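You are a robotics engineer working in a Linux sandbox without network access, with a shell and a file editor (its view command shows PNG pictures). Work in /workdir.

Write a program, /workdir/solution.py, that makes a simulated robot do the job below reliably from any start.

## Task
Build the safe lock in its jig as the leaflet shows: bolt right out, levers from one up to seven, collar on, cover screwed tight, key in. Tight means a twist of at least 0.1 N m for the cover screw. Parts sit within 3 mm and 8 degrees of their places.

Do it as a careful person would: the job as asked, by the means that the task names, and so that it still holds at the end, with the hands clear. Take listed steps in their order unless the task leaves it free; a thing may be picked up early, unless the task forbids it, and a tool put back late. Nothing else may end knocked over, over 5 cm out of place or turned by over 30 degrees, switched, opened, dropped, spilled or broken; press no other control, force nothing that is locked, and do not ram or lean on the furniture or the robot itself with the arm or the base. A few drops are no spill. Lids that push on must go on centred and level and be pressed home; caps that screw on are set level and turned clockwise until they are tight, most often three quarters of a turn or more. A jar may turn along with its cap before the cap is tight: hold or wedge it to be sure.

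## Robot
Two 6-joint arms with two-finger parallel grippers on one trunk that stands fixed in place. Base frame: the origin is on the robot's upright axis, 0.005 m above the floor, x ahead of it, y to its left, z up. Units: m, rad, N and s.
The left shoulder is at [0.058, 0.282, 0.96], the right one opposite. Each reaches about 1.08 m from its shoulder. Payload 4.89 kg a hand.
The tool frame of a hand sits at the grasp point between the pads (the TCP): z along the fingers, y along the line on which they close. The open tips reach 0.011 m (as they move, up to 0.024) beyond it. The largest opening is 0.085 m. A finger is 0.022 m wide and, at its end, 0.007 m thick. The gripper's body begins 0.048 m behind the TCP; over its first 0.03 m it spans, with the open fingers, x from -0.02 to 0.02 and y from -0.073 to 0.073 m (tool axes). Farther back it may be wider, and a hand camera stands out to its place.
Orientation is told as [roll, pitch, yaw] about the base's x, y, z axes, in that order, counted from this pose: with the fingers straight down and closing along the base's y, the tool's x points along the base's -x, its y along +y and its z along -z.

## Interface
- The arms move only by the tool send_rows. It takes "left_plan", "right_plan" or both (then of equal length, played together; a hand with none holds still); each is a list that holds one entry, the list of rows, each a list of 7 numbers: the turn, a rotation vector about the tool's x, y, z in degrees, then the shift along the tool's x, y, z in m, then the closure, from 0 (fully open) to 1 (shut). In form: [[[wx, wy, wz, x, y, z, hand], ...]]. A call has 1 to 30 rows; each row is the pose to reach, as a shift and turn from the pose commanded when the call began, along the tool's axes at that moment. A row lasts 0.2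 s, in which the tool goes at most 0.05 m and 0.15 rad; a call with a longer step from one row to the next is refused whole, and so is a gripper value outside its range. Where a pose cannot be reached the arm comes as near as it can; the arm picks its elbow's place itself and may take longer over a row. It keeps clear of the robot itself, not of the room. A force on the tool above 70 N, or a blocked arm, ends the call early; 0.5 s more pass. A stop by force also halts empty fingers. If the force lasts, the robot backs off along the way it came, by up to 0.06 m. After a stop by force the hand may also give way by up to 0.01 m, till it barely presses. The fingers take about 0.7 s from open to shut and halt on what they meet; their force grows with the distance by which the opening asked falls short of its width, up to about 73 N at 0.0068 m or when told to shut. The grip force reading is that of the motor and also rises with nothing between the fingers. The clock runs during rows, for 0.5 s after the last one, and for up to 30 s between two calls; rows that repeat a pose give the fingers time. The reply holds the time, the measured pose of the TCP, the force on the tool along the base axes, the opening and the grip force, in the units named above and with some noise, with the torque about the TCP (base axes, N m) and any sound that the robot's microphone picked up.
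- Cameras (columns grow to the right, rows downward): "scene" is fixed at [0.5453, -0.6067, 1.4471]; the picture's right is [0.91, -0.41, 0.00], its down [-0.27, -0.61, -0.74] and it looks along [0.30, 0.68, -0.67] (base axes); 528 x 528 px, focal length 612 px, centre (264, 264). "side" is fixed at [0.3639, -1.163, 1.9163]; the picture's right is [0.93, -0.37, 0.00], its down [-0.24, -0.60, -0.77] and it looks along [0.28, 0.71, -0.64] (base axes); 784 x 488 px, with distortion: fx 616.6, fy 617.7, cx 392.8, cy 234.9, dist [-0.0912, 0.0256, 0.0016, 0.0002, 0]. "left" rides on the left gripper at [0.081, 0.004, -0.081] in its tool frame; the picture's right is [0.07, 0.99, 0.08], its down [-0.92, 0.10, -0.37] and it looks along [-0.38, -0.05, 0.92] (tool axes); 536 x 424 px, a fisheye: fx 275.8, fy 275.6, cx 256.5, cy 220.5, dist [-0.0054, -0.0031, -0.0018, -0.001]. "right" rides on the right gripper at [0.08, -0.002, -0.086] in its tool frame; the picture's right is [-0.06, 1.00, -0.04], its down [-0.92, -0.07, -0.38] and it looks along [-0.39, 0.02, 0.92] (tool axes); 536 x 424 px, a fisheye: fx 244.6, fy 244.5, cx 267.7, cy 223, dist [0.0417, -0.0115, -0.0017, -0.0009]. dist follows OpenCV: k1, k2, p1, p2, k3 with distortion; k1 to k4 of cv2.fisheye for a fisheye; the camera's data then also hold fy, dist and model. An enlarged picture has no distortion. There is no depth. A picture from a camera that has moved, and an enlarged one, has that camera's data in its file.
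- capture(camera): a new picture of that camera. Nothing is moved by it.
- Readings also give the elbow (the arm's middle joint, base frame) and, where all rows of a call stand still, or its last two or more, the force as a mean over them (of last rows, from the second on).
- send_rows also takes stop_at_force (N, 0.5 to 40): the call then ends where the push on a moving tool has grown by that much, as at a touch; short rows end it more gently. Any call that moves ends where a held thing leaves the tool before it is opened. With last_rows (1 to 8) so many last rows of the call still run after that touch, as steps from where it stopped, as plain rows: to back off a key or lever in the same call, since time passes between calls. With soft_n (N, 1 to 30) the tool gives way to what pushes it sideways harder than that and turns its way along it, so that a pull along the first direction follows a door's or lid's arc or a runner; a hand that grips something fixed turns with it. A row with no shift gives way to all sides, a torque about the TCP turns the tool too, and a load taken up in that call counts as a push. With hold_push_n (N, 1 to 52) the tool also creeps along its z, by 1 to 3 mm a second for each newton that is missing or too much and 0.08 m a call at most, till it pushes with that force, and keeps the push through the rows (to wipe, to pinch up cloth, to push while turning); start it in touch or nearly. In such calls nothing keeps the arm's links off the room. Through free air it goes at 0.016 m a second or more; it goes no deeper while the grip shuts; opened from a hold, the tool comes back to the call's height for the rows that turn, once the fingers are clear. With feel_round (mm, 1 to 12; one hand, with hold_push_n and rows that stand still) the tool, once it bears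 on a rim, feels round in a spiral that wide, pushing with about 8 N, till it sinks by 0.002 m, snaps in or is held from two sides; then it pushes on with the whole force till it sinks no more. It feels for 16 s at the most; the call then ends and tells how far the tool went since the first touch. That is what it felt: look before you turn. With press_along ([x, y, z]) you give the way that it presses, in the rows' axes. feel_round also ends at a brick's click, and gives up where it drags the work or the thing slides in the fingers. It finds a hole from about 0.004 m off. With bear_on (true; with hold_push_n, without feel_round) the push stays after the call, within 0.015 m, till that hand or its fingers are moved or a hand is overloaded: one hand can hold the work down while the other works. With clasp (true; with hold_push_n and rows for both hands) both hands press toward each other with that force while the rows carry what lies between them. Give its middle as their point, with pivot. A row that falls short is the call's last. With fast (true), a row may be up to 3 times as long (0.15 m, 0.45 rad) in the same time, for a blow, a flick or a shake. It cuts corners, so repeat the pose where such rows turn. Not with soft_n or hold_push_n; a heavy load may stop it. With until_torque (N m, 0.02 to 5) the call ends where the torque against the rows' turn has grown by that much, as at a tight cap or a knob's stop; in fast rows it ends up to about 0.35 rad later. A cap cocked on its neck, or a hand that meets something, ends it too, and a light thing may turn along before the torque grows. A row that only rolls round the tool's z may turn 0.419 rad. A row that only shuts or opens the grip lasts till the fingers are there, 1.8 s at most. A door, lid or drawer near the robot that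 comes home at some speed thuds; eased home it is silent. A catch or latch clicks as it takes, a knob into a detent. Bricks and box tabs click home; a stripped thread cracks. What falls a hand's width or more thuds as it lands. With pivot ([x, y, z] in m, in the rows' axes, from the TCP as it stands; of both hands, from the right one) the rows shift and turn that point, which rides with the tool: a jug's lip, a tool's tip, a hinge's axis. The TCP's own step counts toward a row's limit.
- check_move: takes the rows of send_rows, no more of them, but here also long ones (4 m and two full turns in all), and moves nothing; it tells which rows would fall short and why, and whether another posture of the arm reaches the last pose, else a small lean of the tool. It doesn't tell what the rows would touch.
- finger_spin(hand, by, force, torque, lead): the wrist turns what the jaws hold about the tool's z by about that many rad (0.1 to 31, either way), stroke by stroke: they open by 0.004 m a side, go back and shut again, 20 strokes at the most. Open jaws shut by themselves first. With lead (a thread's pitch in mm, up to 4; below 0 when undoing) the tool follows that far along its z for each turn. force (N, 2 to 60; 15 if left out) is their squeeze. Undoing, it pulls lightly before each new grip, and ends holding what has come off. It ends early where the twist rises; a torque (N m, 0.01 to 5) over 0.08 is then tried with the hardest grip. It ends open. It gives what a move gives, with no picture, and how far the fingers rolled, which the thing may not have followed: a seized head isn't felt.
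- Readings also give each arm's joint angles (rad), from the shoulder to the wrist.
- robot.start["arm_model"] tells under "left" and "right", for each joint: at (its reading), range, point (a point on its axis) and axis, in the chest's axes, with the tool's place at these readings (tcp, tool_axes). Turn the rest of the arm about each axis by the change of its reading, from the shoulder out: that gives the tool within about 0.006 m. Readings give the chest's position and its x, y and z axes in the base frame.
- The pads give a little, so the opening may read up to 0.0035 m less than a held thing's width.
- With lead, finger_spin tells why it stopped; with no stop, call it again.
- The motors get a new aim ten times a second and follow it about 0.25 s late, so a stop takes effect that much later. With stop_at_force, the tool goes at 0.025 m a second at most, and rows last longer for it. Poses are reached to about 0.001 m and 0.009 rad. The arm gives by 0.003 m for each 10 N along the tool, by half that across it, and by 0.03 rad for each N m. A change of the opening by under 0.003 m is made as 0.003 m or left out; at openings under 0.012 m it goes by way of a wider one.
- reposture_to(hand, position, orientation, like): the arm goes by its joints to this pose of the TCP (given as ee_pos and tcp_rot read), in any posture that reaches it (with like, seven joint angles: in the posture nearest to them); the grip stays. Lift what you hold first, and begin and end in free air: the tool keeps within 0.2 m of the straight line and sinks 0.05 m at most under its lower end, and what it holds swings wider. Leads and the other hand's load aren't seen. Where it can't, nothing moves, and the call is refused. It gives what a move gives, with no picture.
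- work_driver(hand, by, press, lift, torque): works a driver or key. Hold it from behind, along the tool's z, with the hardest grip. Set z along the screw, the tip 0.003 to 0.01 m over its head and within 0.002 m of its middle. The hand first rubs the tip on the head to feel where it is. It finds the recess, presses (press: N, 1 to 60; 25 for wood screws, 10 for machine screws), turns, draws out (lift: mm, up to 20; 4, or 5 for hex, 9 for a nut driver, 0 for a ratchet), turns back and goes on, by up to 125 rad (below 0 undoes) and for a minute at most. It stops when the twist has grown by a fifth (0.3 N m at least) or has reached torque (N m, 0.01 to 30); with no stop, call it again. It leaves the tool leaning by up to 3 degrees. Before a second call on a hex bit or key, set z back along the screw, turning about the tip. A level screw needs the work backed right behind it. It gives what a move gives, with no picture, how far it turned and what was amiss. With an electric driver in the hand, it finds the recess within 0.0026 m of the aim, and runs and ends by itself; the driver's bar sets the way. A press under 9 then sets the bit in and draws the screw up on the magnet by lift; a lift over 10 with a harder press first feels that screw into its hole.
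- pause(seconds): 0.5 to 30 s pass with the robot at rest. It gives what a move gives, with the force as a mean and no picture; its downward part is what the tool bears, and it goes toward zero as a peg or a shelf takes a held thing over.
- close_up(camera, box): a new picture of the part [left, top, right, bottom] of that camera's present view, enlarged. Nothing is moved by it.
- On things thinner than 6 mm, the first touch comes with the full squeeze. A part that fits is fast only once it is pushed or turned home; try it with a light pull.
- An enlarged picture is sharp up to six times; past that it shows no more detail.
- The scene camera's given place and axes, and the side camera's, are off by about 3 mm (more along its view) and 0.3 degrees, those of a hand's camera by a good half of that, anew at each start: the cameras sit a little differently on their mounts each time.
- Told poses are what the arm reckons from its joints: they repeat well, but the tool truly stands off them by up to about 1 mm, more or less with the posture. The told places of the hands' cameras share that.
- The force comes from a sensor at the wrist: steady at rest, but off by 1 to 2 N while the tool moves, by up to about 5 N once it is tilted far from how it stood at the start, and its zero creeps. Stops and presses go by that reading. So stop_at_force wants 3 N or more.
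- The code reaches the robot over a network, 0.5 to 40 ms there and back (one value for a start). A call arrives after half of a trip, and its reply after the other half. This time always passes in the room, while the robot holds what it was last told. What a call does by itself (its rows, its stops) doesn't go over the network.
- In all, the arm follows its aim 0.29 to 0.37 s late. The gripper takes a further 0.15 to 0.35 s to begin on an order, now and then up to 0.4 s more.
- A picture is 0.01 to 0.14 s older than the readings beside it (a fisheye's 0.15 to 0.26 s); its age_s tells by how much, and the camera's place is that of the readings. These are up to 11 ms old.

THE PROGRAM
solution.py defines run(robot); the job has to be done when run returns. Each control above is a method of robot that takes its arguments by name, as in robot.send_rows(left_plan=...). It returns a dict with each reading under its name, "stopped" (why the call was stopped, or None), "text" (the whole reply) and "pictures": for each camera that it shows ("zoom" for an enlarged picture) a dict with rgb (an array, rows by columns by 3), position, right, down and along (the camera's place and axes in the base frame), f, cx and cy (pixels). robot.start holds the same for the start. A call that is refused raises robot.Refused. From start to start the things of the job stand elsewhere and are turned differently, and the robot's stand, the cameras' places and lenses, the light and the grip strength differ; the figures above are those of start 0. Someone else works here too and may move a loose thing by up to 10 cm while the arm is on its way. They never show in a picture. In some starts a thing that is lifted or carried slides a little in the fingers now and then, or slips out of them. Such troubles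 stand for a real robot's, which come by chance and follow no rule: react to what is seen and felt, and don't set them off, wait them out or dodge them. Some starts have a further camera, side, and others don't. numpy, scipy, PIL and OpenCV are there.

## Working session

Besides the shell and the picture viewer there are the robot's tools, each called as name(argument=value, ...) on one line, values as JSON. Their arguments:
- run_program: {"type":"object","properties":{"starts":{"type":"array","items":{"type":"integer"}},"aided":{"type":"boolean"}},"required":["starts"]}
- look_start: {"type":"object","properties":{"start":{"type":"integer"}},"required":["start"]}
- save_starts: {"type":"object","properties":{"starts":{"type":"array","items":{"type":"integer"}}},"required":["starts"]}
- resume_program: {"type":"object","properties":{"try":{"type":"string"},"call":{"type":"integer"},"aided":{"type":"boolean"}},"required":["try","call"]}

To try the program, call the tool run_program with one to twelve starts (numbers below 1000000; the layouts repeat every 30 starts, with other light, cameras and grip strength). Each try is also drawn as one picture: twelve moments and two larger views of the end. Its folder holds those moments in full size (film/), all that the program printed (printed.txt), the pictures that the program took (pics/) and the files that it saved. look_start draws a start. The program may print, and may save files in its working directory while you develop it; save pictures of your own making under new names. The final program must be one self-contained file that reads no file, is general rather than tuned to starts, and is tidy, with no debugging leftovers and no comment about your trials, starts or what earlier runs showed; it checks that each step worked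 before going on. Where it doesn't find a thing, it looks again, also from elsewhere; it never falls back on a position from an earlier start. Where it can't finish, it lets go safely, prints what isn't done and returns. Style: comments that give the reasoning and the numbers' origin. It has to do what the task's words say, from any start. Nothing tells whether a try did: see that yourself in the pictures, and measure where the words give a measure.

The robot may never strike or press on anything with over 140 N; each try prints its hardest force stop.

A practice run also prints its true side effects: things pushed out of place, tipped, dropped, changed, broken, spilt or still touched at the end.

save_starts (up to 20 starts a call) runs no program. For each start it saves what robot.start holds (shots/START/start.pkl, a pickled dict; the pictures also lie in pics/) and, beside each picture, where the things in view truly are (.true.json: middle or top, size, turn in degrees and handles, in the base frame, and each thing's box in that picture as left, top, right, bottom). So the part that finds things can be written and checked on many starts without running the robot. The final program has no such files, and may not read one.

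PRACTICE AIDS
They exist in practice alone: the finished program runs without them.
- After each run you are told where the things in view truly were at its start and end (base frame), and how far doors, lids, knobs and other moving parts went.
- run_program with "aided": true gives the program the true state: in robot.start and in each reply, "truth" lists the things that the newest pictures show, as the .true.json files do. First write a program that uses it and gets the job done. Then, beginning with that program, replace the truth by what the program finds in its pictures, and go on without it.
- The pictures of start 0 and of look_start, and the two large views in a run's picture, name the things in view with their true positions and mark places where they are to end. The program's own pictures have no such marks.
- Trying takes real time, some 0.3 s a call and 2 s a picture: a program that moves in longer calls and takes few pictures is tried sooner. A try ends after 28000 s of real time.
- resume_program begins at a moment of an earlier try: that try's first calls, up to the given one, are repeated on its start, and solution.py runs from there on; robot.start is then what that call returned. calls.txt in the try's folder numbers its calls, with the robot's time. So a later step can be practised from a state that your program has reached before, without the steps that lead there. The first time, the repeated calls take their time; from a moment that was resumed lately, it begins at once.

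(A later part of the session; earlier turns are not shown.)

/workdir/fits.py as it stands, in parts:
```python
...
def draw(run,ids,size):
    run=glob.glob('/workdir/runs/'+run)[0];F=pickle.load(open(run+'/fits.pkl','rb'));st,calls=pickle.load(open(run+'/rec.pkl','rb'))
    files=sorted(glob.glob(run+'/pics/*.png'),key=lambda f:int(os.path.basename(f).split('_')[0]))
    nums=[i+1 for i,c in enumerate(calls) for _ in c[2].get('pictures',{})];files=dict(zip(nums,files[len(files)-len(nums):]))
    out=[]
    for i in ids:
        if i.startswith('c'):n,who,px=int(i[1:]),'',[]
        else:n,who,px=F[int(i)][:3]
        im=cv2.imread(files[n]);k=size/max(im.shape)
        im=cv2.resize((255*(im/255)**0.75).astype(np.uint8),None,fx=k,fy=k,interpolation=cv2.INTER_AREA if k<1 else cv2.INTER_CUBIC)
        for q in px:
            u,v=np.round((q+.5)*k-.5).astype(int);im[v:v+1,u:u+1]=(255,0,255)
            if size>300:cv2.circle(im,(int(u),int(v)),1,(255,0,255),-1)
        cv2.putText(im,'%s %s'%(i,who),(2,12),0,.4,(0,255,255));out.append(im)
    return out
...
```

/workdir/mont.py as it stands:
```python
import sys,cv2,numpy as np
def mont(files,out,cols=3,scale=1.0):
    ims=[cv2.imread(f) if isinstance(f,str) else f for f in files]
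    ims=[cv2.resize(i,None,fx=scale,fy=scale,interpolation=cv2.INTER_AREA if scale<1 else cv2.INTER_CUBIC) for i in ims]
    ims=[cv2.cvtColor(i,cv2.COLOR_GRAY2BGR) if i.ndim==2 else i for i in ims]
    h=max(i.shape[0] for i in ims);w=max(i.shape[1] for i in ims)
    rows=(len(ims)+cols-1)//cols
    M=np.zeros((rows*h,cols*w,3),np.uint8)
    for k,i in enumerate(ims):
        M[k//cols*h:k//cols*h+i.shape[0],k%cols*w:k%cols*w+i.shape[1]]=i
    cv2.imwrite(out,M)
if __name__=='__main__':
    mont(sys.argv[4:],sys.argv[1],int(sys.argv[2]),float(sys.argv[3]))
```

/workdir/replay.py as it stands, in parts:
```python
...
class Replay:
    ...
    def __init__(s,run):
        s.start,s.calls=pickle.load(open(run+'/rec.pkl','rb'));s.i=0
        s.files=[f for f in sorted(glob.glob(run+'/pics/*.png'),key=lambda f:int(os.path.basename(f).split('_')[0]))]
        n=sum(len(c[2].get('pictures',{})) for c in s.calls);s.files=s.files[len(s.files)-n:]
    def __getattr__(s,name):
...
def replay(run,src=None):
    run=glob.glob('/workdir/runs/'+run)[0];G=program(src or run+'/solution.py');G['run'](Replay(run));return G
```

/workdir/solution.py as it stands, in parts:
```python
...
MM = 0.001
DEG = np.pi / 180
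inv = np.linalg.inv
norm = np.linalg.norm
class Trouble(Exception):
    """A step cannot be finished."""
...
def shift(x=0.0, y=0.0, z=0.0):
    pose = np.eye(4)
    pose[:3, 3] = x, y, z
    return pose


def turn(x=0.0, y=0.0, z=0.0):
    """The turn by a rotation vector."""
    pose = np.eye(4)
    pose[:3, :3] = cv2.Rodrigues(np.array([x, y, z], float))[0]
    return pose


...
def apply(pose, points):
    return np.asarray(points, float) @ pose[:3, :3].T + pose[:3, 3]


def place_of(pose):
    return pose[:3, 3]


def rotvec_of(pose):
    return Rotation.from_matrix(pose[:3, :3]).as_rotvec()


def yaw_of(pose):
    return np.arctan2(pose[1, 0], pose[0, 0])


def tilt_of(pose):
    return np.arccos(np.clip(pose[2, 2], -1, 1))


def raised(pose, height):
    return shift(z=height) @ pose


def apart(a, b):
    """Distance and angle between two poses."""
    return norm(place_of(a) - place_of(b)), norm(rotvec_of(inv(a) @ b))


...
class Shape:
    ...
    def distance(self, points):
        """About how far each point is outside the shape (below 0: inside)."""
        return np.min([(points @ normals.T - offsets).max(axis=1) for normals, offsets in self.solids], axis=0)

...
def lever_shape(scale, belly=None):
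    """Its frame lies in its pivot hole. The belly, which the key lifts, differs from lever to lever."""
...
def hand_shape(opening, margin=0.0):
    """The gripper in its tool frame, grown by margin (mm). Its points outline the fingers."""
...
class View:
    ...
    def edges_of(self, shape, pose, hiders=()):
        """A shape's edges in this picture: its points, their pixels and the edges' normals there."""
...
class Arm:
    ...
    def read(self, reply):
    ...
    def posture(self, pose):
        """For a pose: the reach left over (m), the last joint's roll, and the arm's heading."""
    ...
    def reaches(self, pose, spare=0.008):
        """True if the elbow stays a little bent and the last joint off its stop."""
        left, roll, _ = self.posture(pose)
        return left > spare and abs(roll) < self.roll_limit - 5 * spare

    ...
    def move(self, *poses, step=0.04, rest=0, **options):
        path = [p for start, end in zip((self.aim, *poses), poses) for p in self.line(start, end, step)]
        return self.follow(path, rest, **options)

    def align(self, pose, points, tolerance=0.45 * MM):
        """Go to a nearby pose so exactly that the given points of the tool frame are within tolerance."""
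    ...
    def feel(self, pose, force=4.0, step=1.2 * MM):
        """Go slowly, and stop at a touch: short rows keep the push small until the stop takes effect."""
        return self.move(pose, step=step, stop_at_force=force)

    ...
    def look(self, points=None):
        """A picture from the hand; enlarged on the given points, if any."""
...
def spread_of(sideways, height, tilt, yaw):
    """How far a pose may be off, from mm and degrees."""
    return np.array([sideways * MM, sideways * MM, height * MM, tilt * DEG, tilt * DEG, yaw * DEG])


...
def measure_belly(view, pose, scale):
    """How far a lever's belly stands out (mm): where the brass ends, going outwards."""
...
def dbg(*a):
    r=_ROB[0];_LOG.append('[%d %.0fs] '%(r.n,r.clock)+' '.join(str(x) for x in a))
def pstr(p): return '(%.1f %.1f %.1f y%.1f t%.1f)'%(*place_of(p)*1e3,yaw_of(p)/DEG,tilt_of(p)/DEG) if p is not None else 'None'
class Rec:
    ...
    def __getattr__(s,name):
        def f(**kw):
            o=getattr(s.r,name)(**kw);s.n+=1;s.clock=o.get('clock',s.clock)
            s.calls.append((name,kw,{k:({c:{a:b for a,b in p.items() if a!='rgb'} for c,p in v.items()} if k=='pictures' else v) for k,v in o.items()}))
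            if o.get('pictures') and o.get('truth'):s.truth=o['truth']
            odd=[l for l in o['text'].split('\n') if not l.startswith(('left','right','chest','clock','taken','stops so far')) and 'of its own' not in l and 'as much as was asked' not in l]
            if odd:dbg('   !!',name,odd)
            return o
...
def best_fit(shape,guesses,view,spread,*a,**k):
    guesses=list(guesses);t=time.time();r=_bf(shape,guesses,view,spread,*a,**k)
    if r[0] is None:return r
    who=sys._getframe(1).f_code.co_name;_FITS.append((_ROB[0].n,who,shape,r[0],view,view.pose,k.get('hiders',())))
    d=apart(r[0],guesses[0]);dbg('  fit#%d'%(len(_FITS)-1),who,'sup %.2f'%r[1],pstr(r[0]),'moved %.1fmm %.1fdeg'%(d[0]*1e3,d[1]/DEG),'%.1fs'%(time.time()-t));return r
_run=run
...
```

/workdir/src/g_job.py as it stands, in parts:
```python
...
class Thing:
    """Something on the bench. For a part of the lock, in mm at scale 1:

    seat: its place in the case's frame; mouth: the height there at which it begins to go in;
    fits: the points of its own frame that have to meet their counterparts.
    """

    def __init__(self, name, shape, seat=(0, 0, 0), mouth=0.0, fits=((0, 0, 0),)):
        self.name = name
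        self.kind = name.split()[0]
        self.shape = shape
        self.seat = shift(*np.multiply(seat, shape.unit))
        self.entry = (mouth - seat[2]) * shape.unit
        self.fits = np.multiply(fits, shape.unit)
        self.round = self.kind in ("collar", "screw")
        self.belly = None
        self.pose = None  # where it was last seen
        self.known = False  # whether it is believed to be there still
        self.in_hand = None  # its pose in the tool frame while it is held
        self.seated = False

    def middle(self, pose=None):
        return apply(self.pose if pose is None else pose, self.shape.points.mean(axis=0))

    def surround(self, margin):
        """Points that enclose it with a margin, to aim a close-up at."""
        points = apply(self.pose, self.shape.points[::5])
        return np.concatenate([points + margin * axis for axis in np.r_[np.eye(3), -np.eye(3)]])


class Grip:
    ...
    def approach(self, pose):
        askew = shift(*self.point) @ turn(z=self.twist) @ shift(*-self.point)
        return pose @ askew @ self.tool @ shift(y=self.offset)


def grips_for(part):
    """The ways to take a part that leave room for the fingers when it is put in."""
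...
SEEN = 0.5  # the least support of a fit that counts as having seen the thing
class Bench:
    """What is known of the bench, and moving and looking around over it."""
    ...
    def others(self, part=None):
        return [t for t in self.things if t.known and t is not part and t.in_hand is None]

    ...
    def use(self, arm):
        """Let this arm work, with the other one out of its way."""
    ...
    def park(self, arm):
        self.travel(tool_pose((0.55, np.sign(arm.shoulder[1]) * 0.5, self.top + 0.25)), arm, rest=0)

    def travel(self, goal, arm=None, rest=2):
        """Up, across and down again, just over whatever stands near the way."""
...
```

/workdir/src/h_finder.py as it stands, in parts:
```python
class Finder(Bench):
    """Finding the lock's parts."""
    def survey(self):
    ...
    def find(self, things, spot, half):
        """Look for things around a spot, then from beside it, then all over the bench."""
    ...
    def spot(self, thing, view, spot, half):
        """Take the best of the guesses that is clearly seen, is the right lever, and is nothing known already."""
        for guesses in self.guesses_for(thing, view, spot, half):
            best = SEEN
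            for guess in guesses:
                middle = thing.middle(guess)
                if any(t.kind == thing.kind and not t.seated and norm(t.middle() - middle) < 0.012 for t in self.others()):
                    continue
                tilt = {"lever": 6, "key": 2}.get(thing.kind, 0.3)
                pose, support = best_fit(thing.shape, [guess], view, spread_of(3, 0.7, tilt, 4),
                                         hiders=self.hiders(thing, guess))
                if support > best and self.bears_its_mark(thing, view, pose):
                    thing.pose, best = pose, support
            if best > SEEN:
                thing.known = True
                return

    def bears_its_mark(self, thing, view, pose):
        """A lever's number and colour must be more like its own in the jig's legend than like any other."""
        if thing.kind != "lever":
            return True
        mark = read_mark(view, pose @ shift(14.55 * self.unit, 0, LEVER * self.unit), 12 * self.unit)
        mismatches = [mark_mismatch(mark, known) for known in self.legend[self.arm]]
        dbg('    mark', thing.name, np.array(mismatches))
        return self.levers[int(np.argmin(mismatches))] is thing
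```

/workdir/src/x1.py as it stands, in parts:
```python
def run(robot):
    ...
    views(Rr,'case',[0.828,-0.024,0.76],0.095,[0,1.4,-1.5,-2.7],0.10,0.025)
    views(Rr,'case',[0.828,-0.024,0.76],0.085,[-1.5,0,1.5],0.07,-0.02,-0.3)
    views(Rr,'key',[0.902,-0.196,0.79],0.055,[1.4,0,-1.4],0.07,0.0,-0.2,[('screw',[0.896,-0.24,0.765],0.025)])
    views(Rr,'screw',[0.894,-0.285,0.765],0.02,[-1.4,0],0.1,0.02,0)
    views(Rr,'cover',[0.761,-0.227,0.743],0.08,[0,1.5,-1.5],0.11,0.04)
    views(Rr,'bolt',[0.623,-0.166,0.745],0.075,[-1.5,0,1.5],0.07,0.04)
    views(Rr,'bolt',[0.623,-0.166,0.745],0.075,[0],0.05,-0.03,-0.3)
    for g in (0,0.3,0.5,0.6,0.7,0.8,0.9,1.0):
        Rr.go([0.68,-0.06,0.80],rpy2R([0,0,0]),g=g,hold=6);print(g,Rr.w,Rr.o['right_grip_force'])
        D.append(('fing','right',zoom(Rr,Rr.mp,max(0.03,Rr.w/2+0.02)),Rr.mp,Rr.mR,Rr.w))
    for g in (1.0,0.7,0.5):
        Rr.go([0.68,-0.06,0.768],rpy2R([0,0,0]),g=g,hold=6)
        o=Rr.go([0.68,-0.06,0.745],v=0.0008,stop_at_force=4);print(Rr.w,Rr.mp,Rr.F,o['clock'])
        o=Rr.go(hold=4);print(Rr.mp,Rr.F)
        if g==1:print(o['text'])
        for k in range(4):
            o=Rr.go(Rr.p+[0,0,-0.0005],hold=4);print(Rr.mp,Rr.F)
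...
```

```bash
cd /workdir && cat > src/i_fitter.py <<'E'


SQUEEZE = 4 * MM  # asked under a part's width: about 35 N
LET_GO = 3.2 * MM  # asked over a part's width: the least change of the opening that the gripper makes
TIP_GAP = 0.8 * MM  # kept between the fingertips and what lies under them


def bottom_of(tool, opening):
    """The height of the fingers' lowest point."""
    return apply(tool, hand_shape(round(opening, 3)).points)[:, 2].min()


class Fitter(Finder):
    """Taking the parts and putting them into the case."""

    # -- choosing a grip

    def crowding(self, tool, opening, part, things):
        """By how many mm the hand lacks 1.5 mm of room, summed over the bench and the things."""
        hand = hand_shape(round(opening, 3))
        points = apply(tool, hand.points)
        rooms = [points[:, 2].min() - self.top]
        for thing in things:
            if thing is not part and (thing is self.tray or norm(thing.middle() - place_of(tool)) < 0.16):
                rooms.append(min(thing.shape.distance(apply(inv(thing.pose), points)).min(),
                                 hand.distance(apply(inv(tool) @ thing.pose, thing.shape.points[::4])).min()))
        return sum(max(0, 1.5 - room / MM) for room in rooms)

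    def stop_height(self, part, seat, in_hand, width):
        """How far over its seat a part is when the fingertips are as low as they may go."""
        floor = seat[2, 3] + (part.entry if part.kind == "screw" else 0)
        return floor + TIP_GAP - bottom_of(seat @ inv(in_hand), width)

    def best_seat(self, arm, part, in_hand, width):
        """The cost of putting in a part held like this, and its seat in the case's frame (None: out of reach)."""
        options = []
        for yaw in np.arange(0, 360, 15) * DEG if part.round else [0]:
            seat = part.seat @ turn(z=yaw)
            tool = self.jig.pose @ seat @ inv(in_hand)
            if arm.reaches(tool) and arm.reaches(raised(tool, part.entry + 0.02)):
                options.append((0.2 * abs(arm.posture(tool)[1]) * part.round, seat, tool))
        best = np.inf, None
        for cost, seat, tool in sorted(options, key=lambda option: option[0]):
            if cost >= best[0]:
                break
            height = max(0, self.stop_height(part, self.jig.pose @ seat, in_hand, width))
            cost += 3 * self.crowding(raised(tool, height), width + LET_GO, part, [self.jig])
            best = min(best, (cost, seat), key=lambda option: option[0])
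        return best

    def choose_grip(self, part, tried):
        """The arm and the grip that have reach and room both where the part lies and where it goes."""
        nearer = self.right if apply(inv(self.jig.pose), part.middle())[0] > 0 else self.left
        options = [(grip.cost + 2 * (arm is not nearer) + (arm is not self.arm), arm, grip)
                   for arm in (self.left, self.right) for grip in grips_for(part)]
        best = np.inf, None, None
        for cost, arm, grip in sorted(options, key=lambda option: option[0]):
            if cost >= best[0]:
                break
            tool = grip.approach(part.pose)
            if tool[2, 2] > -0.6 or not (arm.reaches(tool) and arm.reaches(raised(tool, 0.06))):
                continue
            cost += sum(3 for other in tried if np.all(np.less(apart(other, tool), (1.5 * MM, 0.05))))
            cost += 3 * self.crowding(tool, grip.opening, part, self.others(part))
            if cost < best[0]:  # a grip that cannot put the part in can still bring it to a better place
                cost += min(15, self.best_seat(arm, part, inv(grip.tool), grip.width)[0])
            if cost < best[0]:
                best = cost, arm, grip
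        if best[1] is None:
            raise Trouble(f"the {part.name} is out of reach")
        dbg('grip', part.name, best[1].side, 'cost %.1f' % best[0], {k: np.round(v, 4) for k, v in vars(best[2]).items() if k != 'tool' and np.any(v)})
        return best[1:]

    # -- taking

    def look_closely(self, part):
        """Measure a part anew from just above it: it may have been moved meanwhile. True if it is there."""
        view = self.arm.look(part.surround(0.012))
        tilt = {"lever": 3, "key": 1.5}.get(part.kind, 0.3)
        pose, support = best_fit(part.shape, [part.pose], view, spread_of(2, 0.3, tilt, 3), hiders=self.hiders(part))
        part.known = support > SEEN and self.bears_its_mark(part, view, pose)
        if part.known:
            part.pose = pose
        return part.known

    def pick(self, part):
        tried = []
        for _ in range(10):
            if not part.known:
                self.find([part], part.middle(), 0.1)
            arm, grip = self.choose_grip(part, tried)
            self.use(arm)
            planned = grip.approach(part.pose)
            lift = apply(part.pose, part.shape.points)[:, 2].max() - bottom_of(planned, grip.opening) + 0.008
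            arm.opening = grip.opening
            self.travel(raised(planned, lift + 0.012))
            if not self.look_closely(part) or np.any(np.greater(apart(planned, grip.approach(part.pose)), (3 * MM, 0.08))):
                continue
            tool = grip.approach(part.pose)
            tried.append(tool)
            arm.move(raised(tool, lift), step=0.01)
            if arm.feel(tool, step=2.5 * MM):
                dbg('touched at', (arm.pose - tool)[2, 3] / MM, arm.force)
                arm.move(raised(arm.aim, 0.7 * MM))
                if bottom_of(arm.pose, grip.opening) > apply(part.pose, grip.point)[2] + 4.2 * MM:
                    continue
            arm.grip(max(0.0, grip.width - (2 if part.kind in ("bolt", "cover") else 1) * SQUEEZE))
            dbg('gripped', part.name, 'width %.1f of %.1f' % (arm.width / MM, grip.width / MM), arm.reply[arm.side + '_grip_force'], arm.force)
            if -4 * MM < arm.width - grip.width < 2 * MM:
                # The pads centre the part and turn it in line with them; along them it stays where it was.
                miss = place_of(inv(tool) @ arm.pose)
                part.in_hand, part.width, arm.load = shift(-miss[0], 0, -miss[2]) @ inv(grip.tool), grip.width, part
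                arm.move(raised(arm.aim, 0.026), step=0.008)
                if self.look_at_load(part):
                    return
            self.let_go(part, grip.opening)
        raise Trouble(f"the {part.name} could not be taken")

    def look_at_load(self, part, height=None):
        """Measure how a part sits in the fingers. False if it is no longer there."""
        arm = self.arm
        part.pose = arm.pose @ part.in_hand
        view = arm.look(part.surround(0.012))
        hiders = self.hiders(part)
        spread = np.array([1.5 * MM, 0.5 * MM, 0.2 * MM, 0.01, 0.02, 0.02])
        pose, support = best_fit(part.shape, [part.pose], view, spread, hiders=hiders, axes=arm.pose)
        dbg('in hand', part.name, place_of(inv(arm.pose) @ pose - part.in_hand) / MM, rotvec_of(inv(arm.pose) @ pose @ inv(part.in_hand)) / DEG, 'w %.1f' % (arm.width / MM))
        if support < SEEN:
            return False
        part.pose, part.in_hand = pose, inv(arm.pose) @ pose
        return True

    def let_go(self, part, opening=None):
        arm = self.arm
        arm.grip(opening or max(0.0125, part.width + LET_GO))
        if arm.load:
            part.pose, part.in_hand, arm.load = arm.pose @ part.in_hand, None, None

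    # -- putting in

    def look_at_case(self):
        """The case as the arm reckons it in this posture, which is up to a millimetre off any other."""
        view = self.arm.look(self.jig.surround(0.0))
        pose, support = best_fit(self.jig.shape, [self.jig.pose], view, spread_of(1, 0.5, 0.15, 0.2),
                                 hiders=self.hiders(self.jig))
        return pose if support > SEEN else self.jig.pose

    def put_in(self, part):
        """Bring a held part over its seat, lower it and let it go. False if it has to be taken anew."""
        arm = self.arm
        for aside in ((0, 0), (0, 0), (1, 0), (-1, 0), (0, 1), (0, -1)):
            cost, place = self.best_seat(arm, part, part.in_hand, part.width)
            if cost > 15:
                break
            hover = part.entry + 4 * MM
            self.travel(raised(self.jig.pose @ place, hover) @ inv(part.in_hand))
            if not self.look_at_load(part):
                self.let_go(part)
                part.known = False
                return False
            seat = self.look_at_case() @ place
            tool = seat @ shift(*np.multiply(aside, MM)) @ inv(part.in_hand)
            arm.align(raised(tool, hover), apply(part.in_hand, part.fits))
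            dbg('aligned', (apply(inv(seat) @ arm.pose @ part.in_hand, part.fits) - part.fits)[:, :2].ravel() / MM)
            lowest = max(-3 * MM, self.stop_height(part, seat, part.in_hand, part.width))
            stopped = arm.feel(raised(tool, lowest))
            height = (arm.pose - tool)[2, 3]
            dbg('lowered to %.1f of %.1f' % (height / MM, lowest / MM), bool(stopped), arm.force)
            if height < max(lowest, 6 * MM if part.kind == "screw" else 0) + 2 * MM:
                self.let_go(part)
                arm.move(raised(arm.aim, hover - height + 0.012), step=0.008, rest=1)
                part.seat = place
                return self.is_seated(part, seat)
            arm.move(raised(tool, hover), step=0.008)
        self.set_down(part)
        return False

    def is_seated(self, part, seat):
        """Look whether a part lies in its seat."""
        part.pose = raised(seat, 5 * MM) if part.kind == "screw" else seat
        view = self.arm.look(part.surround(0.012))
        pose, support = best_fit(part.shape, [part.pose], view, spread_of(1, 1, 1, 2), hiders=self.hiders(part))
        dbg('SEATED?', part.name, place_of(inv(seat) @ pose) / MM, rotvec_of(inv(seat) @ pose) / DEG)
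        part.pose = pose
        part.seated = True
        return True

    def set_down(self, part):
        raise Trouble("set down " + part.name)

    def fit(self, part):
        for _ in range(6):
            self.pick(part)
            if self.put_in(part):
                return
        raise Trouble(f"the {part.name} would not go in")


def run(robot):
    job = Fitter(robot)
    job.survey()
    for part in job.parts:
        job.fit(part)
    job.park(job.arm)
E
python3 - <<'E'
p='/workdir/src/h_finder.py';s=open(p).read()
s=s.replace('''                if support > best and self.bears_its_mark(thing, view, pose):
                    thing.pose, best = pose, support
            if best > SEEN:
                thing.known = True
''','''                if support > best and self.bears_its_mark(thing, view, pose):
                    thing.pose, best = pose, support + 0.06  # a later guess has to be clearly better
            if best > SEEN:
                thing.known = True
                if thing.kind == "lever" and thing.belly is None:
                    thing.belly = measure_belly(view, thing.pose, self.scale)
                    thing.shape = lever_shape(self.scale, thing.belly)
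''')
s=s.replace("        dbg('    mark', thing.name, np.array(mismatches))\n","")
open(p,'w').write(s)
p='/workdir/src/g_job.py';s=open(p).read()
s=s.replace("        self.seated = False\n","        self.width = None  # between the pads, while it is held\n        self.seated = False\n");open(p,'w').write(s)
E
cat > src/z_dev.py <<'E'

# ================= practice harness (not part of the final program) =================
import pickle,time,traceback,sys
np.set_printoptions(suppress=True,precision=2,linewidth=200,legacy='1.25')
_LOG=[];_FITS=[];_ROB=[None];_JOB=[];_DRAW=[]
def dbg(*a):
    r=_ROB[0];_LOG.append('[%d %.0fs] '%(r.n,r.clock)+' '.join(str(x) for x in a))
def pstr(p): return '(%.1f %.1f %.1f y%.1f t%.1f)'%(*place_of(p)*1e3,yaw_of(p)/DEG,tilt_of(p)/DEG) if p is not None else 'None'
class Rec:
    def __init__(s,r): s.r=r;s.start=r.start;s.Refused=r.Refused;s.calls=[];s.n=0;s.clock=0;s.truth={}
    def __getattr__(s,name):
        def f(**kw):
            try:o=getattr(s.r,name)(**kw)
            except s.Refused as e:
                s.n+=1;s.calls.append((name,kw,{'refused':str(e)}));dbg('REFUSED',e);raise
            s.n+=1;s.clock=o.get('clock',s.clock)
            s.calls.append((name,kw,{k:({c:{a:b for a,b in p.items() if a!='rgb'} for c,p in v.items()} if k=='pictures' else v) for k,v in o.items()}))
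            if o.get('pictures') and o.get('truth'):s.truth=o['truth']
            odd=[l for l in o['text'].split('\n') if not l.startswith(('left','right','chest','clock','taken','stops so far')) and 'of its own' not in l and 'as much as was asked' not in l]
            if odd:dbg('   !!',name,odd)
            if s.n>1200:raise RuntimeError('too many calls')
            return o
        return f
_bf=best_fit
def best_fit(shape,guesses,view,spread,*a,**k):
    guesses=list(guesses);t=time.time();r=_bf(shape,guesses,view,spread,*a,**k)
    if r[0] is None:return r
    who=sys._getframe(1).f_code.co_name
    if who=='spot':return r
    _FITS.append((_ROB[0].n,who,shape,r[0],view,view.pose,k.get('hiders',()),guesses))
    _DRAW.append((_ROB[0].n,who,view.edges_of(shape,r[0],k.get('hiders',()))[1],r[0],view.pose))
    d=apart(r[0],guesses[0]);dbg('  fit#%d'%(len(_FITS)-1),who,'sup %.2f'%r[1],pstr(r[0]),'moved %.1fmm %.1fdeg'%(d[0]*1e3,d[1]/DEG));return r
_spot=Finder.spot
def _sp(self,thing,view,*a):
    t=time.time();_spot(self,thing,view,*a)
    if thing.known:
        dbg('spotted',thing.name,thing.belly,'%.1fs'%(time.time()-t));best_fit(thing.shape,[thing.pose],view,spread_of(.01,.01,.01,.01),hiders=self.hiders(thing))
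    else:dbg('not spotted',thing.name,'%.1fs'%(time.time()-t))
Finder.spot=_sp
_init=Bench.__init__
def _in(self,r):_init(self,r);_JOB.append(self)
Bench.__init__=_in
_run=run
def run(robot):
    r=_ROB[0]=Rec(robot)
    try:_run(r)
    except BaseException:
        dbg(traceback.format_exc()[-900:]);print(traceback.format_exc()[-300:])
    dbg('END scale',_JOB[0].scale)
    if type(robot).__name__!='Replay':
        open('log.txt','w').write('\n'.join(_LOG)+'\n');pickle.dump((r.start,r.calls),open('rec.pkl','wb'));pickle.dump(_DRAW,open('fits.pkl','wb'))
E
cat > build.sh <<'E'
#!/bin/bash
cd /workdir; cat src/[a-w]_*.py src/z_dev.py > solution.py; python3 -m py_compile solution.py
E
chmod +x build.sh; ./build.sh; python3 - <<'E'
from replay import *
import time
for s in (1,5):
    G=replay(f'008_start{s}','solution.py');j=G['_JOB'][0];n=len(G['_LOG'])
    for p in j.parts:
        t=time.time()
        try:j.choose_grip(p,[])
        except Exception as e:print(repr(e))
        print(G['_LOG'][-1],'%.1fs'%(time.time()-t))
E
```

```text
"/workdir/replay.py", line 14, in f
    if s.i>=len(s.calls) or s.calls[s.i][0]!=name:raise End('replay diverges at call %d: %s'%(s.i+1,name))
                                                  ^^^^^^^^^^^^^^^^^^^^^^^^^^^^^^^^^^^^^^^^^^^^^^^^^^^^^^^^
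replay.End: replay diverges at call 37: send_rows

[36 72s] grip bolt right cost -0.2 {'point': array([0.11, 0.  , 0.  ]), 'width': 0.0266, 'opening': 0.037, 'cost': -1.25} 0.0s
[36 72s] grip lever 1 left cost 0.4 {'point': array([ 0.03, -0.  , -0.  ]), 'yaw': 3.1416, 'width': 0.0278, 'pitch': 0.1396, 'opening': 0.034, 'cost': 0.4189} 0.1s
[36 72s] grip lever 2 left cost 0.9 {'point': array([ 0.03, -0.  , -0.  ]), 'yaw': 3.1416, 'width': 0.0304, 'pitch': 0.1396, 'opening': 0.036, 'cost': 0.4189} 0.1s
[36 72s] grip lever 3 left cost 0.4 {'point': array([ 0.03, -0.  , -0.  ]), 'yaw': 3.1416, 'width': 0.0252, 'pitch': 0.1396, 'opening': 0.031, 'cost': 0.4189} 0.1s
[36 72s] grip lever 4 left cost 0.4 {'point': array([ 0.03, -0.  , -0.  ]), 'yaw': 3.1416, 'width': 0.0285, 'pitch': 0.1396, 'opening': 0.035, 'cost': 0.4189} 0.1s
[36 72s] grip lever 5 left cost 0.4 {'point': array([ 0.03, -0.  , -0.  ]), 'yaw': 3.1416, 'width': 0.0261, 'pitch': 0.1396, 'opening': 0.032, 'cost': 0.4189} 0.1s
[36 72s] grip lever 6 left cost 0.4 {'point': array([ 0.03, -0.  , -0.  ]), 'yaw': 3.1416, 'width': 0.0295, 'pitch': 0.1396, 'opening': 0.036, 'cost': 0.4189} 0.1s
[36 72s] grip lever 7 left cost 1.1 {'point': array([ 0.03, -0.  , -0.  ]), 'yaw': 3.1416, 'width': 0.0268, 'pitch': 0.2793, 'opening': 0.033, 'cost': 0.8378} 0.1s
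[36 72s] grip collar left cost 0.6 {'point': array([ 0.,  0., -0.]), 'width': 0.0152, 'pitch': -0.1396, 'opening': 0.022, 'cost': 0.4189} 0.3s
[36 72s] grip cover right cost 1.0 {'point': array([0., 0., 0.]), 'yaw': 1.5708, 'width': 0.0208, 'opening': 0.031} 0.0s
[36 72s] grip screw 1 right cost 1.0 {'point': array([0.  , 0.  , 0.01]), 'width': 0.0101, 'opening': 0.017} 0.1s
[36 72s] grip screw 2 right cost 1.0 {'point': array([0.  , 0.  , 0.01]), 'width': 0.0101, 'opening': 0.017} 0.2s
[36 72s] grip key right cost 1.0 {'point': array([0.  , 0.  , 0.06]), 'yaw': 1.5708, 'width': 0.0037, 'opening': 0.016} 0.0s
"/workdir/replay.py", line 14, in f
    if s.i>=len(s.calls) or s.calls[s.i][0]!=name:raise End('replay diverges at call %d: %s'%(s.i+1,name))
                                                  ^^^^^^^^^^^^^^^^^^^^^^^^^^^^^^^^^^^^^^^^^^^^^^^^^^^^^^^^
replay.End: replay diverges at call 37: send_rows

[36 73s] grip bolt right cost -0.2 {'point': array([0.11, 0.  , 0.  ]), 'width': 0.0265, 'opening': 0.036, 'cost': -1.25} 0.0s
[36 73s] grip lever 1 left cost 5.1 {'point': array([ 0.03, -0.  , -0.01]), 'yaw': 3.1416, 'width': 0.0275, 'pitch': 0.5236, 'roll': 0.1745, 'opening': 0.034, 'cost': 5.0615} 2.0s
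[36 73s] grip lever 2 left cost 5.1 {'point': array([ 0.03, -0.  , -0.01]), 'yaw': 3.1416, 'width': 0.0304, 'pitch': 0.5236, 'roll': 0.1745, 'opening': 0.036, 'cost': 5.0615} 1.6s
[36 73s] grip lever 3 left cost 5.5 {'point': array([ 0.01,  0.  , -0.01]), 'yaw': 3.1416, 'width': 0.0244, 'pitch': 0.4189, 'roll': 0.1745, 'opening': 0.03, 'cost': 5.5473} 1.7s
[36 73s] grip lever 4 right cost 4.4 {'point': array([ 0.03, -0.  , -0.  ]), 'yaw': 3.1416, 'width': 0.0285, 'pitch': -0.4189, 'opening': 0.034, 'cost': 1.2566} 1.7s
[36 73s] grip lever 5 right cost 3.4 {'point': array([ 0.03, -0.  , -0.  ]), 'yaw': 3.1416, 'width': 0.0257, 'pitch': -0.1396, 'opening': 0.032, 'cost': 0.4189} 1.0s
[36 73s] grip lever 6 left cost 5.1 {'point': array([ 0.03, -0.  , -0.01]), 'yaw': 3.1416, 'width': 0.0293, 'pitch': 0.5236, 'roll': 0.1745, 'opening': 0.035, 'cost': 5.0615} 2.6s
[36 73s] grip lever 7 left cost 6.4 {'point': array([ 0.04, -0.  , -0.01]), 'yaw': 3.1416, 'width': 0.0269, 'pitch': 0.5236, 'roll': 0.1745, 'offset': 0.002, 'opening': 0.037, 'cost': 6.3615} 0.7s
[36 73s] grip collar left cost 1.4 {'point': array([ 0.,  0., -0.]), 'yaw': 0.2618, 'width': 0.0152, 'pitch': -0.4189, 'opening': 0.022, 'cost': 1.2566} 0.1s
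[36 73s] grip cover right cost 1.0 {'point': array([0., 0., 0.]), 'yaw': 1.5708, 'width': 0.0207, 'opening': 0.031} 0.0s
[36 73s] grip screw 1 right cost 1.0 {'point': array([0.  , 0.  , 0.01]), 'width': 0.01, 'opening': 0.017} 0.1s
[36 73s] grip screw 2 right cost 1.0 {'point': array([0.  , 0.  , 0.01]), 'yaw': 3.927, 'width': 0.01, 'opening': 0.017} 0.2s
[36 73s] grip key right cost 1.4 {'point': array([0.  , 0.  , 0.06]), 'yaw': 1.5708, 'width': 0.0036, 'pitch': -0.1396, 'opening': 0.016, 'cost': 0.4189} 0.0s
```

run_program(starts=[0,1,5,8], aided=true)

```text
start 0: the program ran to its end; ended at 398 s after 154 calls; force stops 0; side effects: none; picture: runs/009_start0/film.png
truly, at the start (base frame, m): red marked lever middle [0.839, 0.174, 0.755], turned -79.0 degrees; white marked lever middle [0.797, 0.279, 0.755], turned 90.0 degrees; green marked lever middle [0.792, 0.175, 0.755], turned -96.0 degrees; yellow marked lever middle [0.849, 0.266, 0.755], turned -88.0 degrees; blue marked lever middle [0.727, 0.183, 0.755], turned 84.0 degrees; orange marked lever middle [0.905, 0.256, 0.755], turned -82.0 degrees; black marked lever middle [0.74, 0.256, 0.755], turned -88.0 degrees; lever collar middle [0.897, 0.17, 0.755], turned -93.0 degrees; lock bolt middle [0.623, -0.166, 0.747], turned -91.0 degrees; lock cover middle [0.761, -0.227, 0.743], turned -150.0 degrees; safe key middle [0.902, -0.196, 0.786], turned -93.0 degrees; cover screw middle [0.896, -0.24, 0.764], turned -93.0 degrees; cover screw middle [0.894, -0.285, 0.764], turned -93.0 degrees; stubby screwdriver middle [0.83, -0.376, 0.752], turned -51.0 degrees
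truly, at the end (base frame, m): red marked lever middle [0.84, -0.011, 0.755], turned -93.0 degrees; white marked lever middle [0.839, -0.012, 0.758], turned -92.0 degrees; green marked lever middle [0.818, 0.159, 0.745], turned -94.0 degrees; yellow marked lever middle [0.849, 0.266, 0.755], turned -88.0 degrees; blue marked lever middle [0.727, 0.183, 0.755], turned 84.0 degrees; orange marked lever middle [0.905, 0.256, 0.755], turned -82.0 degrees; black marked lever middle [0.74, 0.256, 0.755], turned -88.0 degrees; lever collar middle [0.897, 0.17, 0.755], turned -93.0 degrees; lock bolt middle [0.84, -0.037, 0.763], turned -93.0 degrees; lock cover middle [0.761, -0.227, 0.743], turned -150.0 degrees; safe key middle [0.902, -0.196, 0.786], turned -93.0 degrees; cover screw middle [0.896, -0.24, 0.764], turned -93.0 degrees; cover screw middle [0.894, -0.285, 0.764], turned -93.0 degrees; leaflet middle [1.099, -0.021, 0.878], turned -85.0 degrees; stubby screwdriver middle [0.83, -0.376, 0.752], turned -51.0 degrees
e "solution.py", line 1282, in run
    job.fit(part)
    ~~~~~~~^^^^^^
  File "solution.py", line 1272, in fit
    self.pick(part)
    ~~~~~~~~~^^^^^^
  File "solution.py", line 1196, in pick
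    raise Trouble(f"the {part.name} could not be taken")
<run_path>.Trouble: the lever 3 could not be taken

start 1: the program ran to its end; ended at 521 s after 328 calls; force stops 0; side effects: lever key is still touched; picture: runs/009_start1/film.png
truly, at the start (base frame, m): red marked lever middle [0.861, 0.138, 0.754], turned -95.0 degrees; white marked lever middle [0.804, 0.142, 0.754], turned -97.0 degrees; green marked lever middle [0.874, 0.225, 0.754], turned -96.0 degrees; yellow marked lever middle [0.761, 0.238, 0.754], turned -99.0 degrees; blue marked lever middle [0.924, 0.201, 0.753], turned -99.0 degrees; orange marked lever middle [0.813, 0.231, 0.754], turned -97.0 degrees; black marked lever middle [0.758, 0.141, 0.754], turned -85.0 degrees; lever collar middle [0.921, 0.137, 0.755], turned -95.0 degrees; lock bolt middle [0.641, -0.224, 0.746], turned -103.0 degrees; lock cover middle [0.752, -0.252, 0.742], turned 79.0 degrees; safe key middle [0.916, -0.231, 0.784], turned -95.0 degrees; cover screw middle [0.907, -0.274, 0.762], turned -95.0 degrees; cover screw middle [0.904, -0.317, 0.762], turned -95.0 degrees
truly, at the end (base frame, m): red marked lever middle [0.857, -0.044, 0.754], turned -95.0 degrees; white marked lever middle [0.856, -0.044, 0.756], turned -95.0 degrees; green marked lever middle [0.859, -0.044, 0.759], turned -95.0 degrees; yellow marked lever middle [0.857, -0.044, 0.761], turned -95.0 degrees; blue marked lever middle [0.858, -0.044, 0.763], turned -95.0 degrees; orange marked lever middle [0.856, -0.044, 0.766], turned -94.0 degrees; black marked lever middle [0.859, -0.044, 0.768], turned -94.0 degrees; lever collar middle [0.861, -0.019, 0.771], turned -177.0 degrees; lock bolt middle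 [0.856, -0.069, 0.762], turned -95.0 degrees; lock cover middle [0.85, -0.053, 0.782], turned -95.0 degrees; safe key middle [0.832, -0.051, 0.833], turned -94.0 degrees; cover screw middle [0.826, -0.003, 0.779], turned -172.0 degrees; cover screw middle [0.876, -0.103, 0.779], turned 163.0 degrees; leaflet middle [1.092, -0.091, 0.866], turned -93.0 degrees; stubby screwdriver middle [0.829, -0.375, 0.751], turned 25.0 degrees
ile "solution.py", line 1273, in fit
    if self.put_in(part):
       ~~~~~~~~~~~^^^^^^
  File "solution.py", line 1254, in put_in
    self.set_down(part)
    ~~~~~~~~~~~~~^^^^^^
  File "solution.py", line 1268, in set_down
    raise Trouble("set down " + part.name)
<run_path>.Trouble: set down key

start 5: the program ran to its end; ended at 287 s after 162 calls; force stops 0; side effects: lever plate is still touched; picture: runs/009_start5/film.png
truly, at the start (base frame, m): red marked lever middle [0.869, 0.086, 0.754], turned -74.0 degrees; white marked lever middle [0.924, 0.174, 0.754], turned -100.0 degrees; green marked lever middle [0.917, 0.095, 0.754], turned -86.0 degrees; yellow marked lever middle [0.817, 0.196, 0.754], turned -95.0 degrees; blue marked lever middle [0.817, 0.113, 0.754], turned -102.0 degrees; orange marked lever middle [0.872, 0.191, 0.754], turned -95.0 degrees; black marked lever middle [0.978, 0.161, 0.754], turned -107.0 degrees; lever collar middle [0.977, 0.08, 0.754], turned -95.0 degrees; lock bolt middle [0.718, -0.306, 0.746], turned -133.0 degrees; lock cover middle [0.865, -0.319, 0.742], turned 74.0 degrees; safe key middle [0.967, -0.288, 0.783], turned -95.0 degrees; cover screw middle [0.959, -0.33, 0.762], turned -95.0 degrees; cover screw middle [0.955, -0.372, 0.762], turned -95.0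 degrees
truly, at the end (base frame, m): red marked lever middle [0.912, -0.1, 0.754], turned -95.0 degrees; white marked lever middle [0.911, -0.099, 0.756], turned -95.0 degrees; green marked lever middle [0.914, -0.1, 0.758], turned -94.0 degrees; yellow marked lever middle [0.912, -0.1, 0.761], turned -94.0 degrees; blue marked lever middle [0.913, -0.1, 0.763], turned -95.0 degrees; orange marked lever middle [0.911, -0.1, 0.765], turned -95.0 degrees; black marked lever middle [0.973, 0.162, 0.777], turned -105.0 degrees; lever collar middle [0.977, 0.08, 0.754], turned -95.0 degrees; lock bolt middle [0.91, -0.125, 0.761], turned -95.0 degrees; lock cover middle [0.865, -0.319, 0.742], turned 74.0 degrees; safe key middle [0.967, -0.288, 0.783], turned -95.0 degrees; cover screw middle [0.959, -0.33, 0.762], turned -95.0 degrees; cover screw middle [0.955, -0.372, 0.762], turned -95.0 degrees; leaflet middle [1.179, -0.202, 0.859], turned -100.0 degrees; stubby screwdriver middle [0.913, -0.512, 0.75], turned -79.0 degrees
"solution.py", line 1273, in fit
    if self.put_in(part):
       ~~~~~~~~~~~^^^^^^
  File "solution.py", line 1254, in put_in
    self.set_down(part)
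    ~~~~~~~~~~~~~^^^^^^
  File "solution.py", line 1268, in set_down
    raise Trouble("set down " + part.name)
<run_path>.Trouble: set down lever 7

start 8: the program ran to its end; ended at 425 s after 249 calls; force stops 0; side effects: none; picture: runs/009_start8/film.png
truly, at the start (base frame, m): red marked lever middle [0.763, 0.144, 0.754], turned 77.0 degrees; white marked lever middle [0.879, 0.216, 0.754], turned -107.0 degrees; green marked lever middle [0.932, 0.21, 0.754], turned -100.0 degrees; yellow marked lever middle [0.768, 0.215, 0.754], turned -100.0 degrees; blue marked lever middle [0.809, 0.135, 0.754], turned -90.0 degrees; orange marked lever middle [0.878, 0.141, 0.754], turned 80.0 degrees; black marked lever middle [0.817, 0.214, 0.754], turned -104.0 degrees; lever collar middle [0.927, 0.116, 0.755], turned -96.0 degrees; lock bolt middle [0.624, -0.331, 0.747], turned 71.0 degrees; lock cover middle [0.74, -0.294, 0.743], turned 1.0 degrees; safe key middle [0.914, -0.251, 0.785], turned -96.0 degrees; cover screw middle [0.904, -0.294, 0.764], turned -96.0 degrees; cover screw middle [0.9, -0.337, 0.764], turned -96.0 degrees; stubby screwdriver middle [0.893, -0.447, 0.751], turned -36.0 degrees
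truly, at the end (base frame, m): red marked lever middle [0.859, -0.063, 0.755], turned -96.0 degrees; white marked lever middle [0.858, -0.062, 0.757], turned -96.0 degrees; green marked lever middle [0.86, -0.063, 0.76], turned -96.0 degrees; yellow marked lever middle [0.859, -0.063, 0.762], turned -96.0 degrees; blue marked lever middle [0.86, -0.063, 0.764], turned -96.0 degrees; orange marked lever middle [0.859, -0.063, 0.767], turned -96.0 degrees; black marked lever middle [0.861, -0.063, 0.769], turned -96.0 degrees; lever collar middle [0.864, -0.038, 0.773], turned 149.0 degrees; lock bolt middle [0.858, -0.089, 0.763], turned -96.0 degrees; lock cover middle [0.853, -0.072, 0.784], turned -96.0 degrees; safe key middle [0.831, -0.07, 0.795], turned -97.0 degrees; cover screw middle [0.828, -0.02, 0.781], turned 69.0 degrees; cover screw middle [0.877, -0.124, 0.781], turned 160.0 degrees; stubby screwdriver middle [0.893, -0.447, 0.751], turned -36.0 degrees
```

```bash
cd /workdir && grep -v -e spotted -e _sp runs/009_start8/log.txt | sed -n '10,200p' | grep -v -e ' grip ' | sed -e 's/([^)]*) moved//' -e 's/  */ /g' | awk '{ $1="";$2=""; printf "%s |", $0; if ($0 ~ /SEATED/) print ""}' | sed -e 's/look_//g' -e 's/  */ /g' | cut -c1-520
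```

```text
 fit#23 closely sup 0.26 0.7mm 1.1deg | fit#25 closely sup 0.87 0.7mm 0.3deg | gripped bolt width 27.4 of 27.3 72.9 [-0.42 -0.27 0.5 ] | fit#26 at_load sup 0.87 1.1mm 0.6deg | in hand bolt [ 0.27 0.78 -0.77] [0.18 0.45 0.32] w 27.4 | fit#27 at_load sup 0.88 0.5mm 0.7deg | in hand bolt [ 0.45 -0.04 0.17] [-0.61 -0.41 0.07] w 27.4 | fit#28 at_case sup 0.97 0.5mm 0.1deg | aligned [ 0.04 0.18 0.04 -0.2 ] | lowered to 1.9 of -1.7 True [-0.8 0.3 -1.3] | fit#29 is_seated sup 0.86 1.2mm 0.7deg | SEATED? bolt [0.54 0.5 0.9 
 fit#30 closely sup 0.82 0.4mm 0.8deg | gripped lever 1 width 28.5 of 28.8 22.0 [-0.18 -0.52 0.75] | fit#31 at_load sup 0.94 0.6mm 0.6deg | in hand lever 1 [ 0.64 0.05 -0.02] [-0.23 0.51 0.05] w 28.5 | fit#32 at_load sup 0.87 0.1mm 0.5deg | in hand lever 1 [ 0.05 -0.02 0.11] [-0.1 0.47 0.04] w 28.5 | fit#33 at_case sup 0.96 0.3mm 0.2deg | aligned [ 0.06 -0.24 0.06 -0.15] | lowered to 4.4 of 3.8 False [1.6 0.6 0. ] | fit#34 is_seated sup 0.80 2.2mm 0.5deg | SEATED? lever 1 [0.06 0.27 2.19] [-0.1 0.47 0.23] |
 fit#35 closely sup 0.75 0.5mm 0.6deg | gripped lever 2 width 31.1 of 31.4 28.6 [-0.1 0.36 -0.09] | fit#36 at_load sup 0.84 0.2mm 0.6deg | in hand lever 2 [ 0.17 -0.01 0.05] [-0.1 0.61 0.08] w 31.1 | fit#37 at_load sup 0.80 0.3mm 0.3deg | in hand lever 2 [ 0.14 -0.28 -0.11] [-0.11 0.2 0.18] w 31.1 | fit#38 at_case sup 0.95 0.2mm 0.2deg | aligned [0.09 0.26 0.09 0.27] | lowered to 3.4 of 4.0 False [ 0. 0.4 -0.4] | fit#39 is_seated sup 0.72 2.5mm 0.3deg | SEATED? lever 2 [-0.2 0.54 2.43] [0.15 0.27 0.04] |
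 fit#40 closely sup 0.80 0.4mm 0.9deg | gripped lever 3 width 25.9 of 26.0 29.0 [-0.13 0.13 1.42] | fit#41 at_load sup 0.93 0.3mm 0.7deg | in hand lever 3 [ 0.35 -0.04 0.02] [ 0.03 0.46 -0.48] w 25.9 | fit#42 at_load sup 0.88 0.2mm 0.1deg | in hand lever 3 [ 0.03 0.13 -0.18] [0.05 0.1 0.04] w 25.9 | fit#43 at_case sup 0.96 0.3mm 0.2deg | aligned [ 0.33 -0.02 0.33 -0.13] | lowered to 3.9 of 3.6 False [-0.3 0.4 0.4] | fit#44 is_seated sup 0.82 2.0mm 0.6deg | SEATED? lever 3 [-0.08 0.18 1.95] [0.01 0.51 0.31] |
 fit#45 closely sup 0.86 0.6mm 1.7deg | gripped lever 4 width 29.2 of 29.3 26.0 [0.2 0.36 0.47] | fit#46 at_load sup 0.83 0.4mm 0.2deg | in hand lever 4 [ 0.28 -0.22 -0.13] [ 0.18 0.02 -0.01] w 29.2 | fit#47 at_load sup 0.79 0.6mm 0.5deg | in hand lever 4 [-0.03 -0.46 -0.4 ] [-0.03 -0.52 0.06] w 29.2 | fit#48 at_case sup 0.96 0.6mm 0.2deg | aligned [-0.03 -0.41 -0.03 -0.48] | lowered to 4.8 of 4.1 False [ 0.3 0.2 -0.1] | fit#49 is_seated sup 0.81 2.5mm 0.2deg | SEATED? lever 4 [ 0.3 -0.4 2.42] [ 0.11 0.05 -0.16] |
 fit#50 closely sup 0.79 1.0mm 1.1deg | gripped lever 5 width 26.6 of 26.8 25.4 [0.08 0.25 0.1 ] | fit#51 at_load sup 0.80 0.3mm 0.6deg | in hand lever 5 [ 0.01 -0.06 -0.25] [ 0.16 -0.09 -0.52] w 26.6 | fit#52 at_load sup 0.87 0.2mm 0.4deg | in hand lever 5 [0.09 0.18 0.08] [-0.05 0.36 0.01] w 26.6 | fit#53 at_case sup 0.96 0.3mm 0.2deg | aligned [-0.19 0.14 -0.2 0.2 ] | lowered to 4.1 of 3.8 False [-0.1 0.2 -0.2] | fit#54 is_seated sup 0.90 2.2mm 0.4deg | SEATED? lever 5 [-0.28 0.48 2.16] [ 0.11 0.33 -0.05] |
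 fit#55 closely sup 0.86 1.2mm 1.2deg | gripped lever 6 width 30.3 of 30.4 28.3 [-0.36 -0.08 0.42] | fit#56 at_load sup 0.93 0.2mm 0.2deg | in hand lever 6 [ 0.02 0. -0.25] [-0.17 0.06 -0. ] w 30.3 | fit#57 at_load sup 0.81 0.5mm 0.2deg | in hand lever 6 [ 0.1 -0.42 -0.16] [-0.09 -0.14 0.09] w 30.3 | fit#58 at_case sup 0.95 0.3mm 0.2deg | aligned [ 0.24 0.04 0.24 -0.12] | lowered to 3.7 of 3.8 False [-0.4 0.4 -0.1] | fit#59 is_seated sup 0.85 2.8mm 0.2deg | SEATED? lever 6 [0.1 0.19 2.81] [ 0.02 -0.03 0.17] |
 fit#60 closely sup 0.79 0.9mm 1.5deg | gripped lever 7 width 27.8 of 27.7 28.2 [-0.4 0.01 0.13] | fit#61 at_load sup 0.80 0.4mm 1.0deg | in hand lever 7 [-0.13 0.34 -0.19] [ 0.04 0.26 -0.96] w 27.8 | fit#62 at_load sup 0.81 0.4mm 0.2deg | in hand lever 7 [-0.25 -0.12 -0.23] [-0.06 0.12 -0.1 ] w 27.8 | fit#63 at_case sup 0.96 0.2mm 0.2deg | aligned [-0.18 0.05 -0.18 0.07] | lowered to 3.6 of 3.7 False [-0.1 -0.1 1.2] | fit#64 is_seated sup 0.83 1.7mm 0.2deg | SEATED? lever 7 [-0.16 0.39 1.63] [-0.18 0.14 0. ] |
 fit#65 closely sup 0.90 0.5mm 0.2deg | gripped collar width 15.5 of 15.6 28.7 [-0.4 -0.42 0.07] | fit#66 at_load sup 0.89 0.4mm 0.1deg | in hand collar [-0.14 -0.38 -0.06] [ 0.03 -0.12 -0.04] w 15.5 | fit#67 at_load sup 0.84 0.1mm 0.1deg | in hand collar [ 0.08 -0.11 -0.04] [ 0. 0.03 -0.05] w 15.5 | fit#68 at_case sup 0.86 1.0mm 0.3deg | aligned [-0.27 0.23] | lowered to 3.4 of 3.0 False [-0.2 -0.1 0.8] | fit#69 is_seated sup 0.98 1.3mm 0.4deg | SEATED? collar [-0.19 0.08 1.25] [-0.19 -0.25 0.3 ] |
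 fit#70 closely sup 0.87 1.1mm 0.3deg | gripped cover width 21.5 of 21.3 73.2 [-0.56 0.17 0.34] | fit#71 at_load sup 0.89 0.3mm 0.2deg | in hand cover [ 0.05 -0.07 -0.3 ] [ 0.17 -0.01 0.02] w 21.5 | fit#72 at_load sup 0.77 0.5mm 0.4deg | in hand cover [-0.46 -0.24 0.12] [-0.19 0.38 0. ] w 21.5 | fit#73 at_case sup 0.93 0.3mm 0.1deg | aligned [0.07 0.36 0.08 0.41] | lowered to 0.9 of -3.0 True [-0.4 -0.1 -1.7] | fit#74 is_seated sup 0.69 1.4mm 0.8deg | SEATED? cover [-0.24 -0.39 1.32] [0.73 0.35 0.06] |
 fit#75 closely sup 0.95 0.8mm 0.1deg | gripped screw 1 width 10.4 of 10.3 41.4 [-0.62 0.21 -0.18] | fit#76 at_load sup 0.91 0.4mm 0.8deg | in hand screw 1 [-0.43 -0.06 0.02] [ 0.67 -0.34 0.07] w 10.4 | fit#77 at_load sup 0.93 0.3mm 0.1deg | in hand screw 1 [ 0.28 -0.1 -0.01] [ 0.08 0.05 -0.01] w 10.4 | fit#78 at_case sup 0.94 0.4mm 0.1deg | aligned [ 0.27 -0.04] | lowered to 7.7 of 3.3 True [ 0.1 0.8 -0.3] | fit#79 is_seated sup 0.74 1.8mm 0.9deg | SEATED? screw 1 [-0.2 0.85 6.51] [-0.62 -0.59 0.13] |
 fit#80 closely sup 0.90 0.7mm 0.2deg | gripped screw 2 width 10.4 of 10.3 44.3 [-0.02 0.45 -0.17] | fit#81 at_load sup 0.91 0.3mm 1.0deg | in hand screw 2 [ 0.25 -0.19 -0.08] [ 0.73 -0.71 0.15] w 10.4 | fit#82 at_load sup 0.91 0.2mm 0.4deg | in hand screw 2 [-0.07 0.16 0.07] [-0.29 0.31 0.05] w 10.4 | fit#83 at_case sup 0.98 0.5mm 0.1deg | aligned [-0.05 -0.09] | lowered to 7.9 of 2.9 True [-0.6 0.1 0.1] | fit#84 is_seated sup 0.69 0.7mm 0.6deg | SEATED? screw 2 [ 0.32 -0.04 5.6 ] [-0.45 0.37 -0.01] |
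 fit#85 closely sup 0.68 0.4mm 2.2deg | gripped key width 4.1 of 3.7 70.7 [-0.51 -0.24 -0.19] | fit#86 at_load sup 0.74 0.6mm 1.4deg | in hand key [0.51 0.29 0.03] [ 0.22 0.64 -1.21] w 4.1 | fit#87 at_load sup 0.61 0.3mm 0.8deg | in hand key [ 0.14 -0.25 -0.01] [ 0.06 0.58 -0.57] w 4.1 | fit#88 at_case sup 0.92 0.5mm 0.1deg | aligned [0.22 0.32 0.34 0.32] | lowered to 1.3 of -3.0 True [-0.6 0.1 0.3] | fit#89 is_seated sup 0.76 0.8mm 1.2deg | SEATED? key [-0.11 0.28 -0.78] [-0.12 -0.3 -1.17] |
 END scale 1.0132373606094525 |
```

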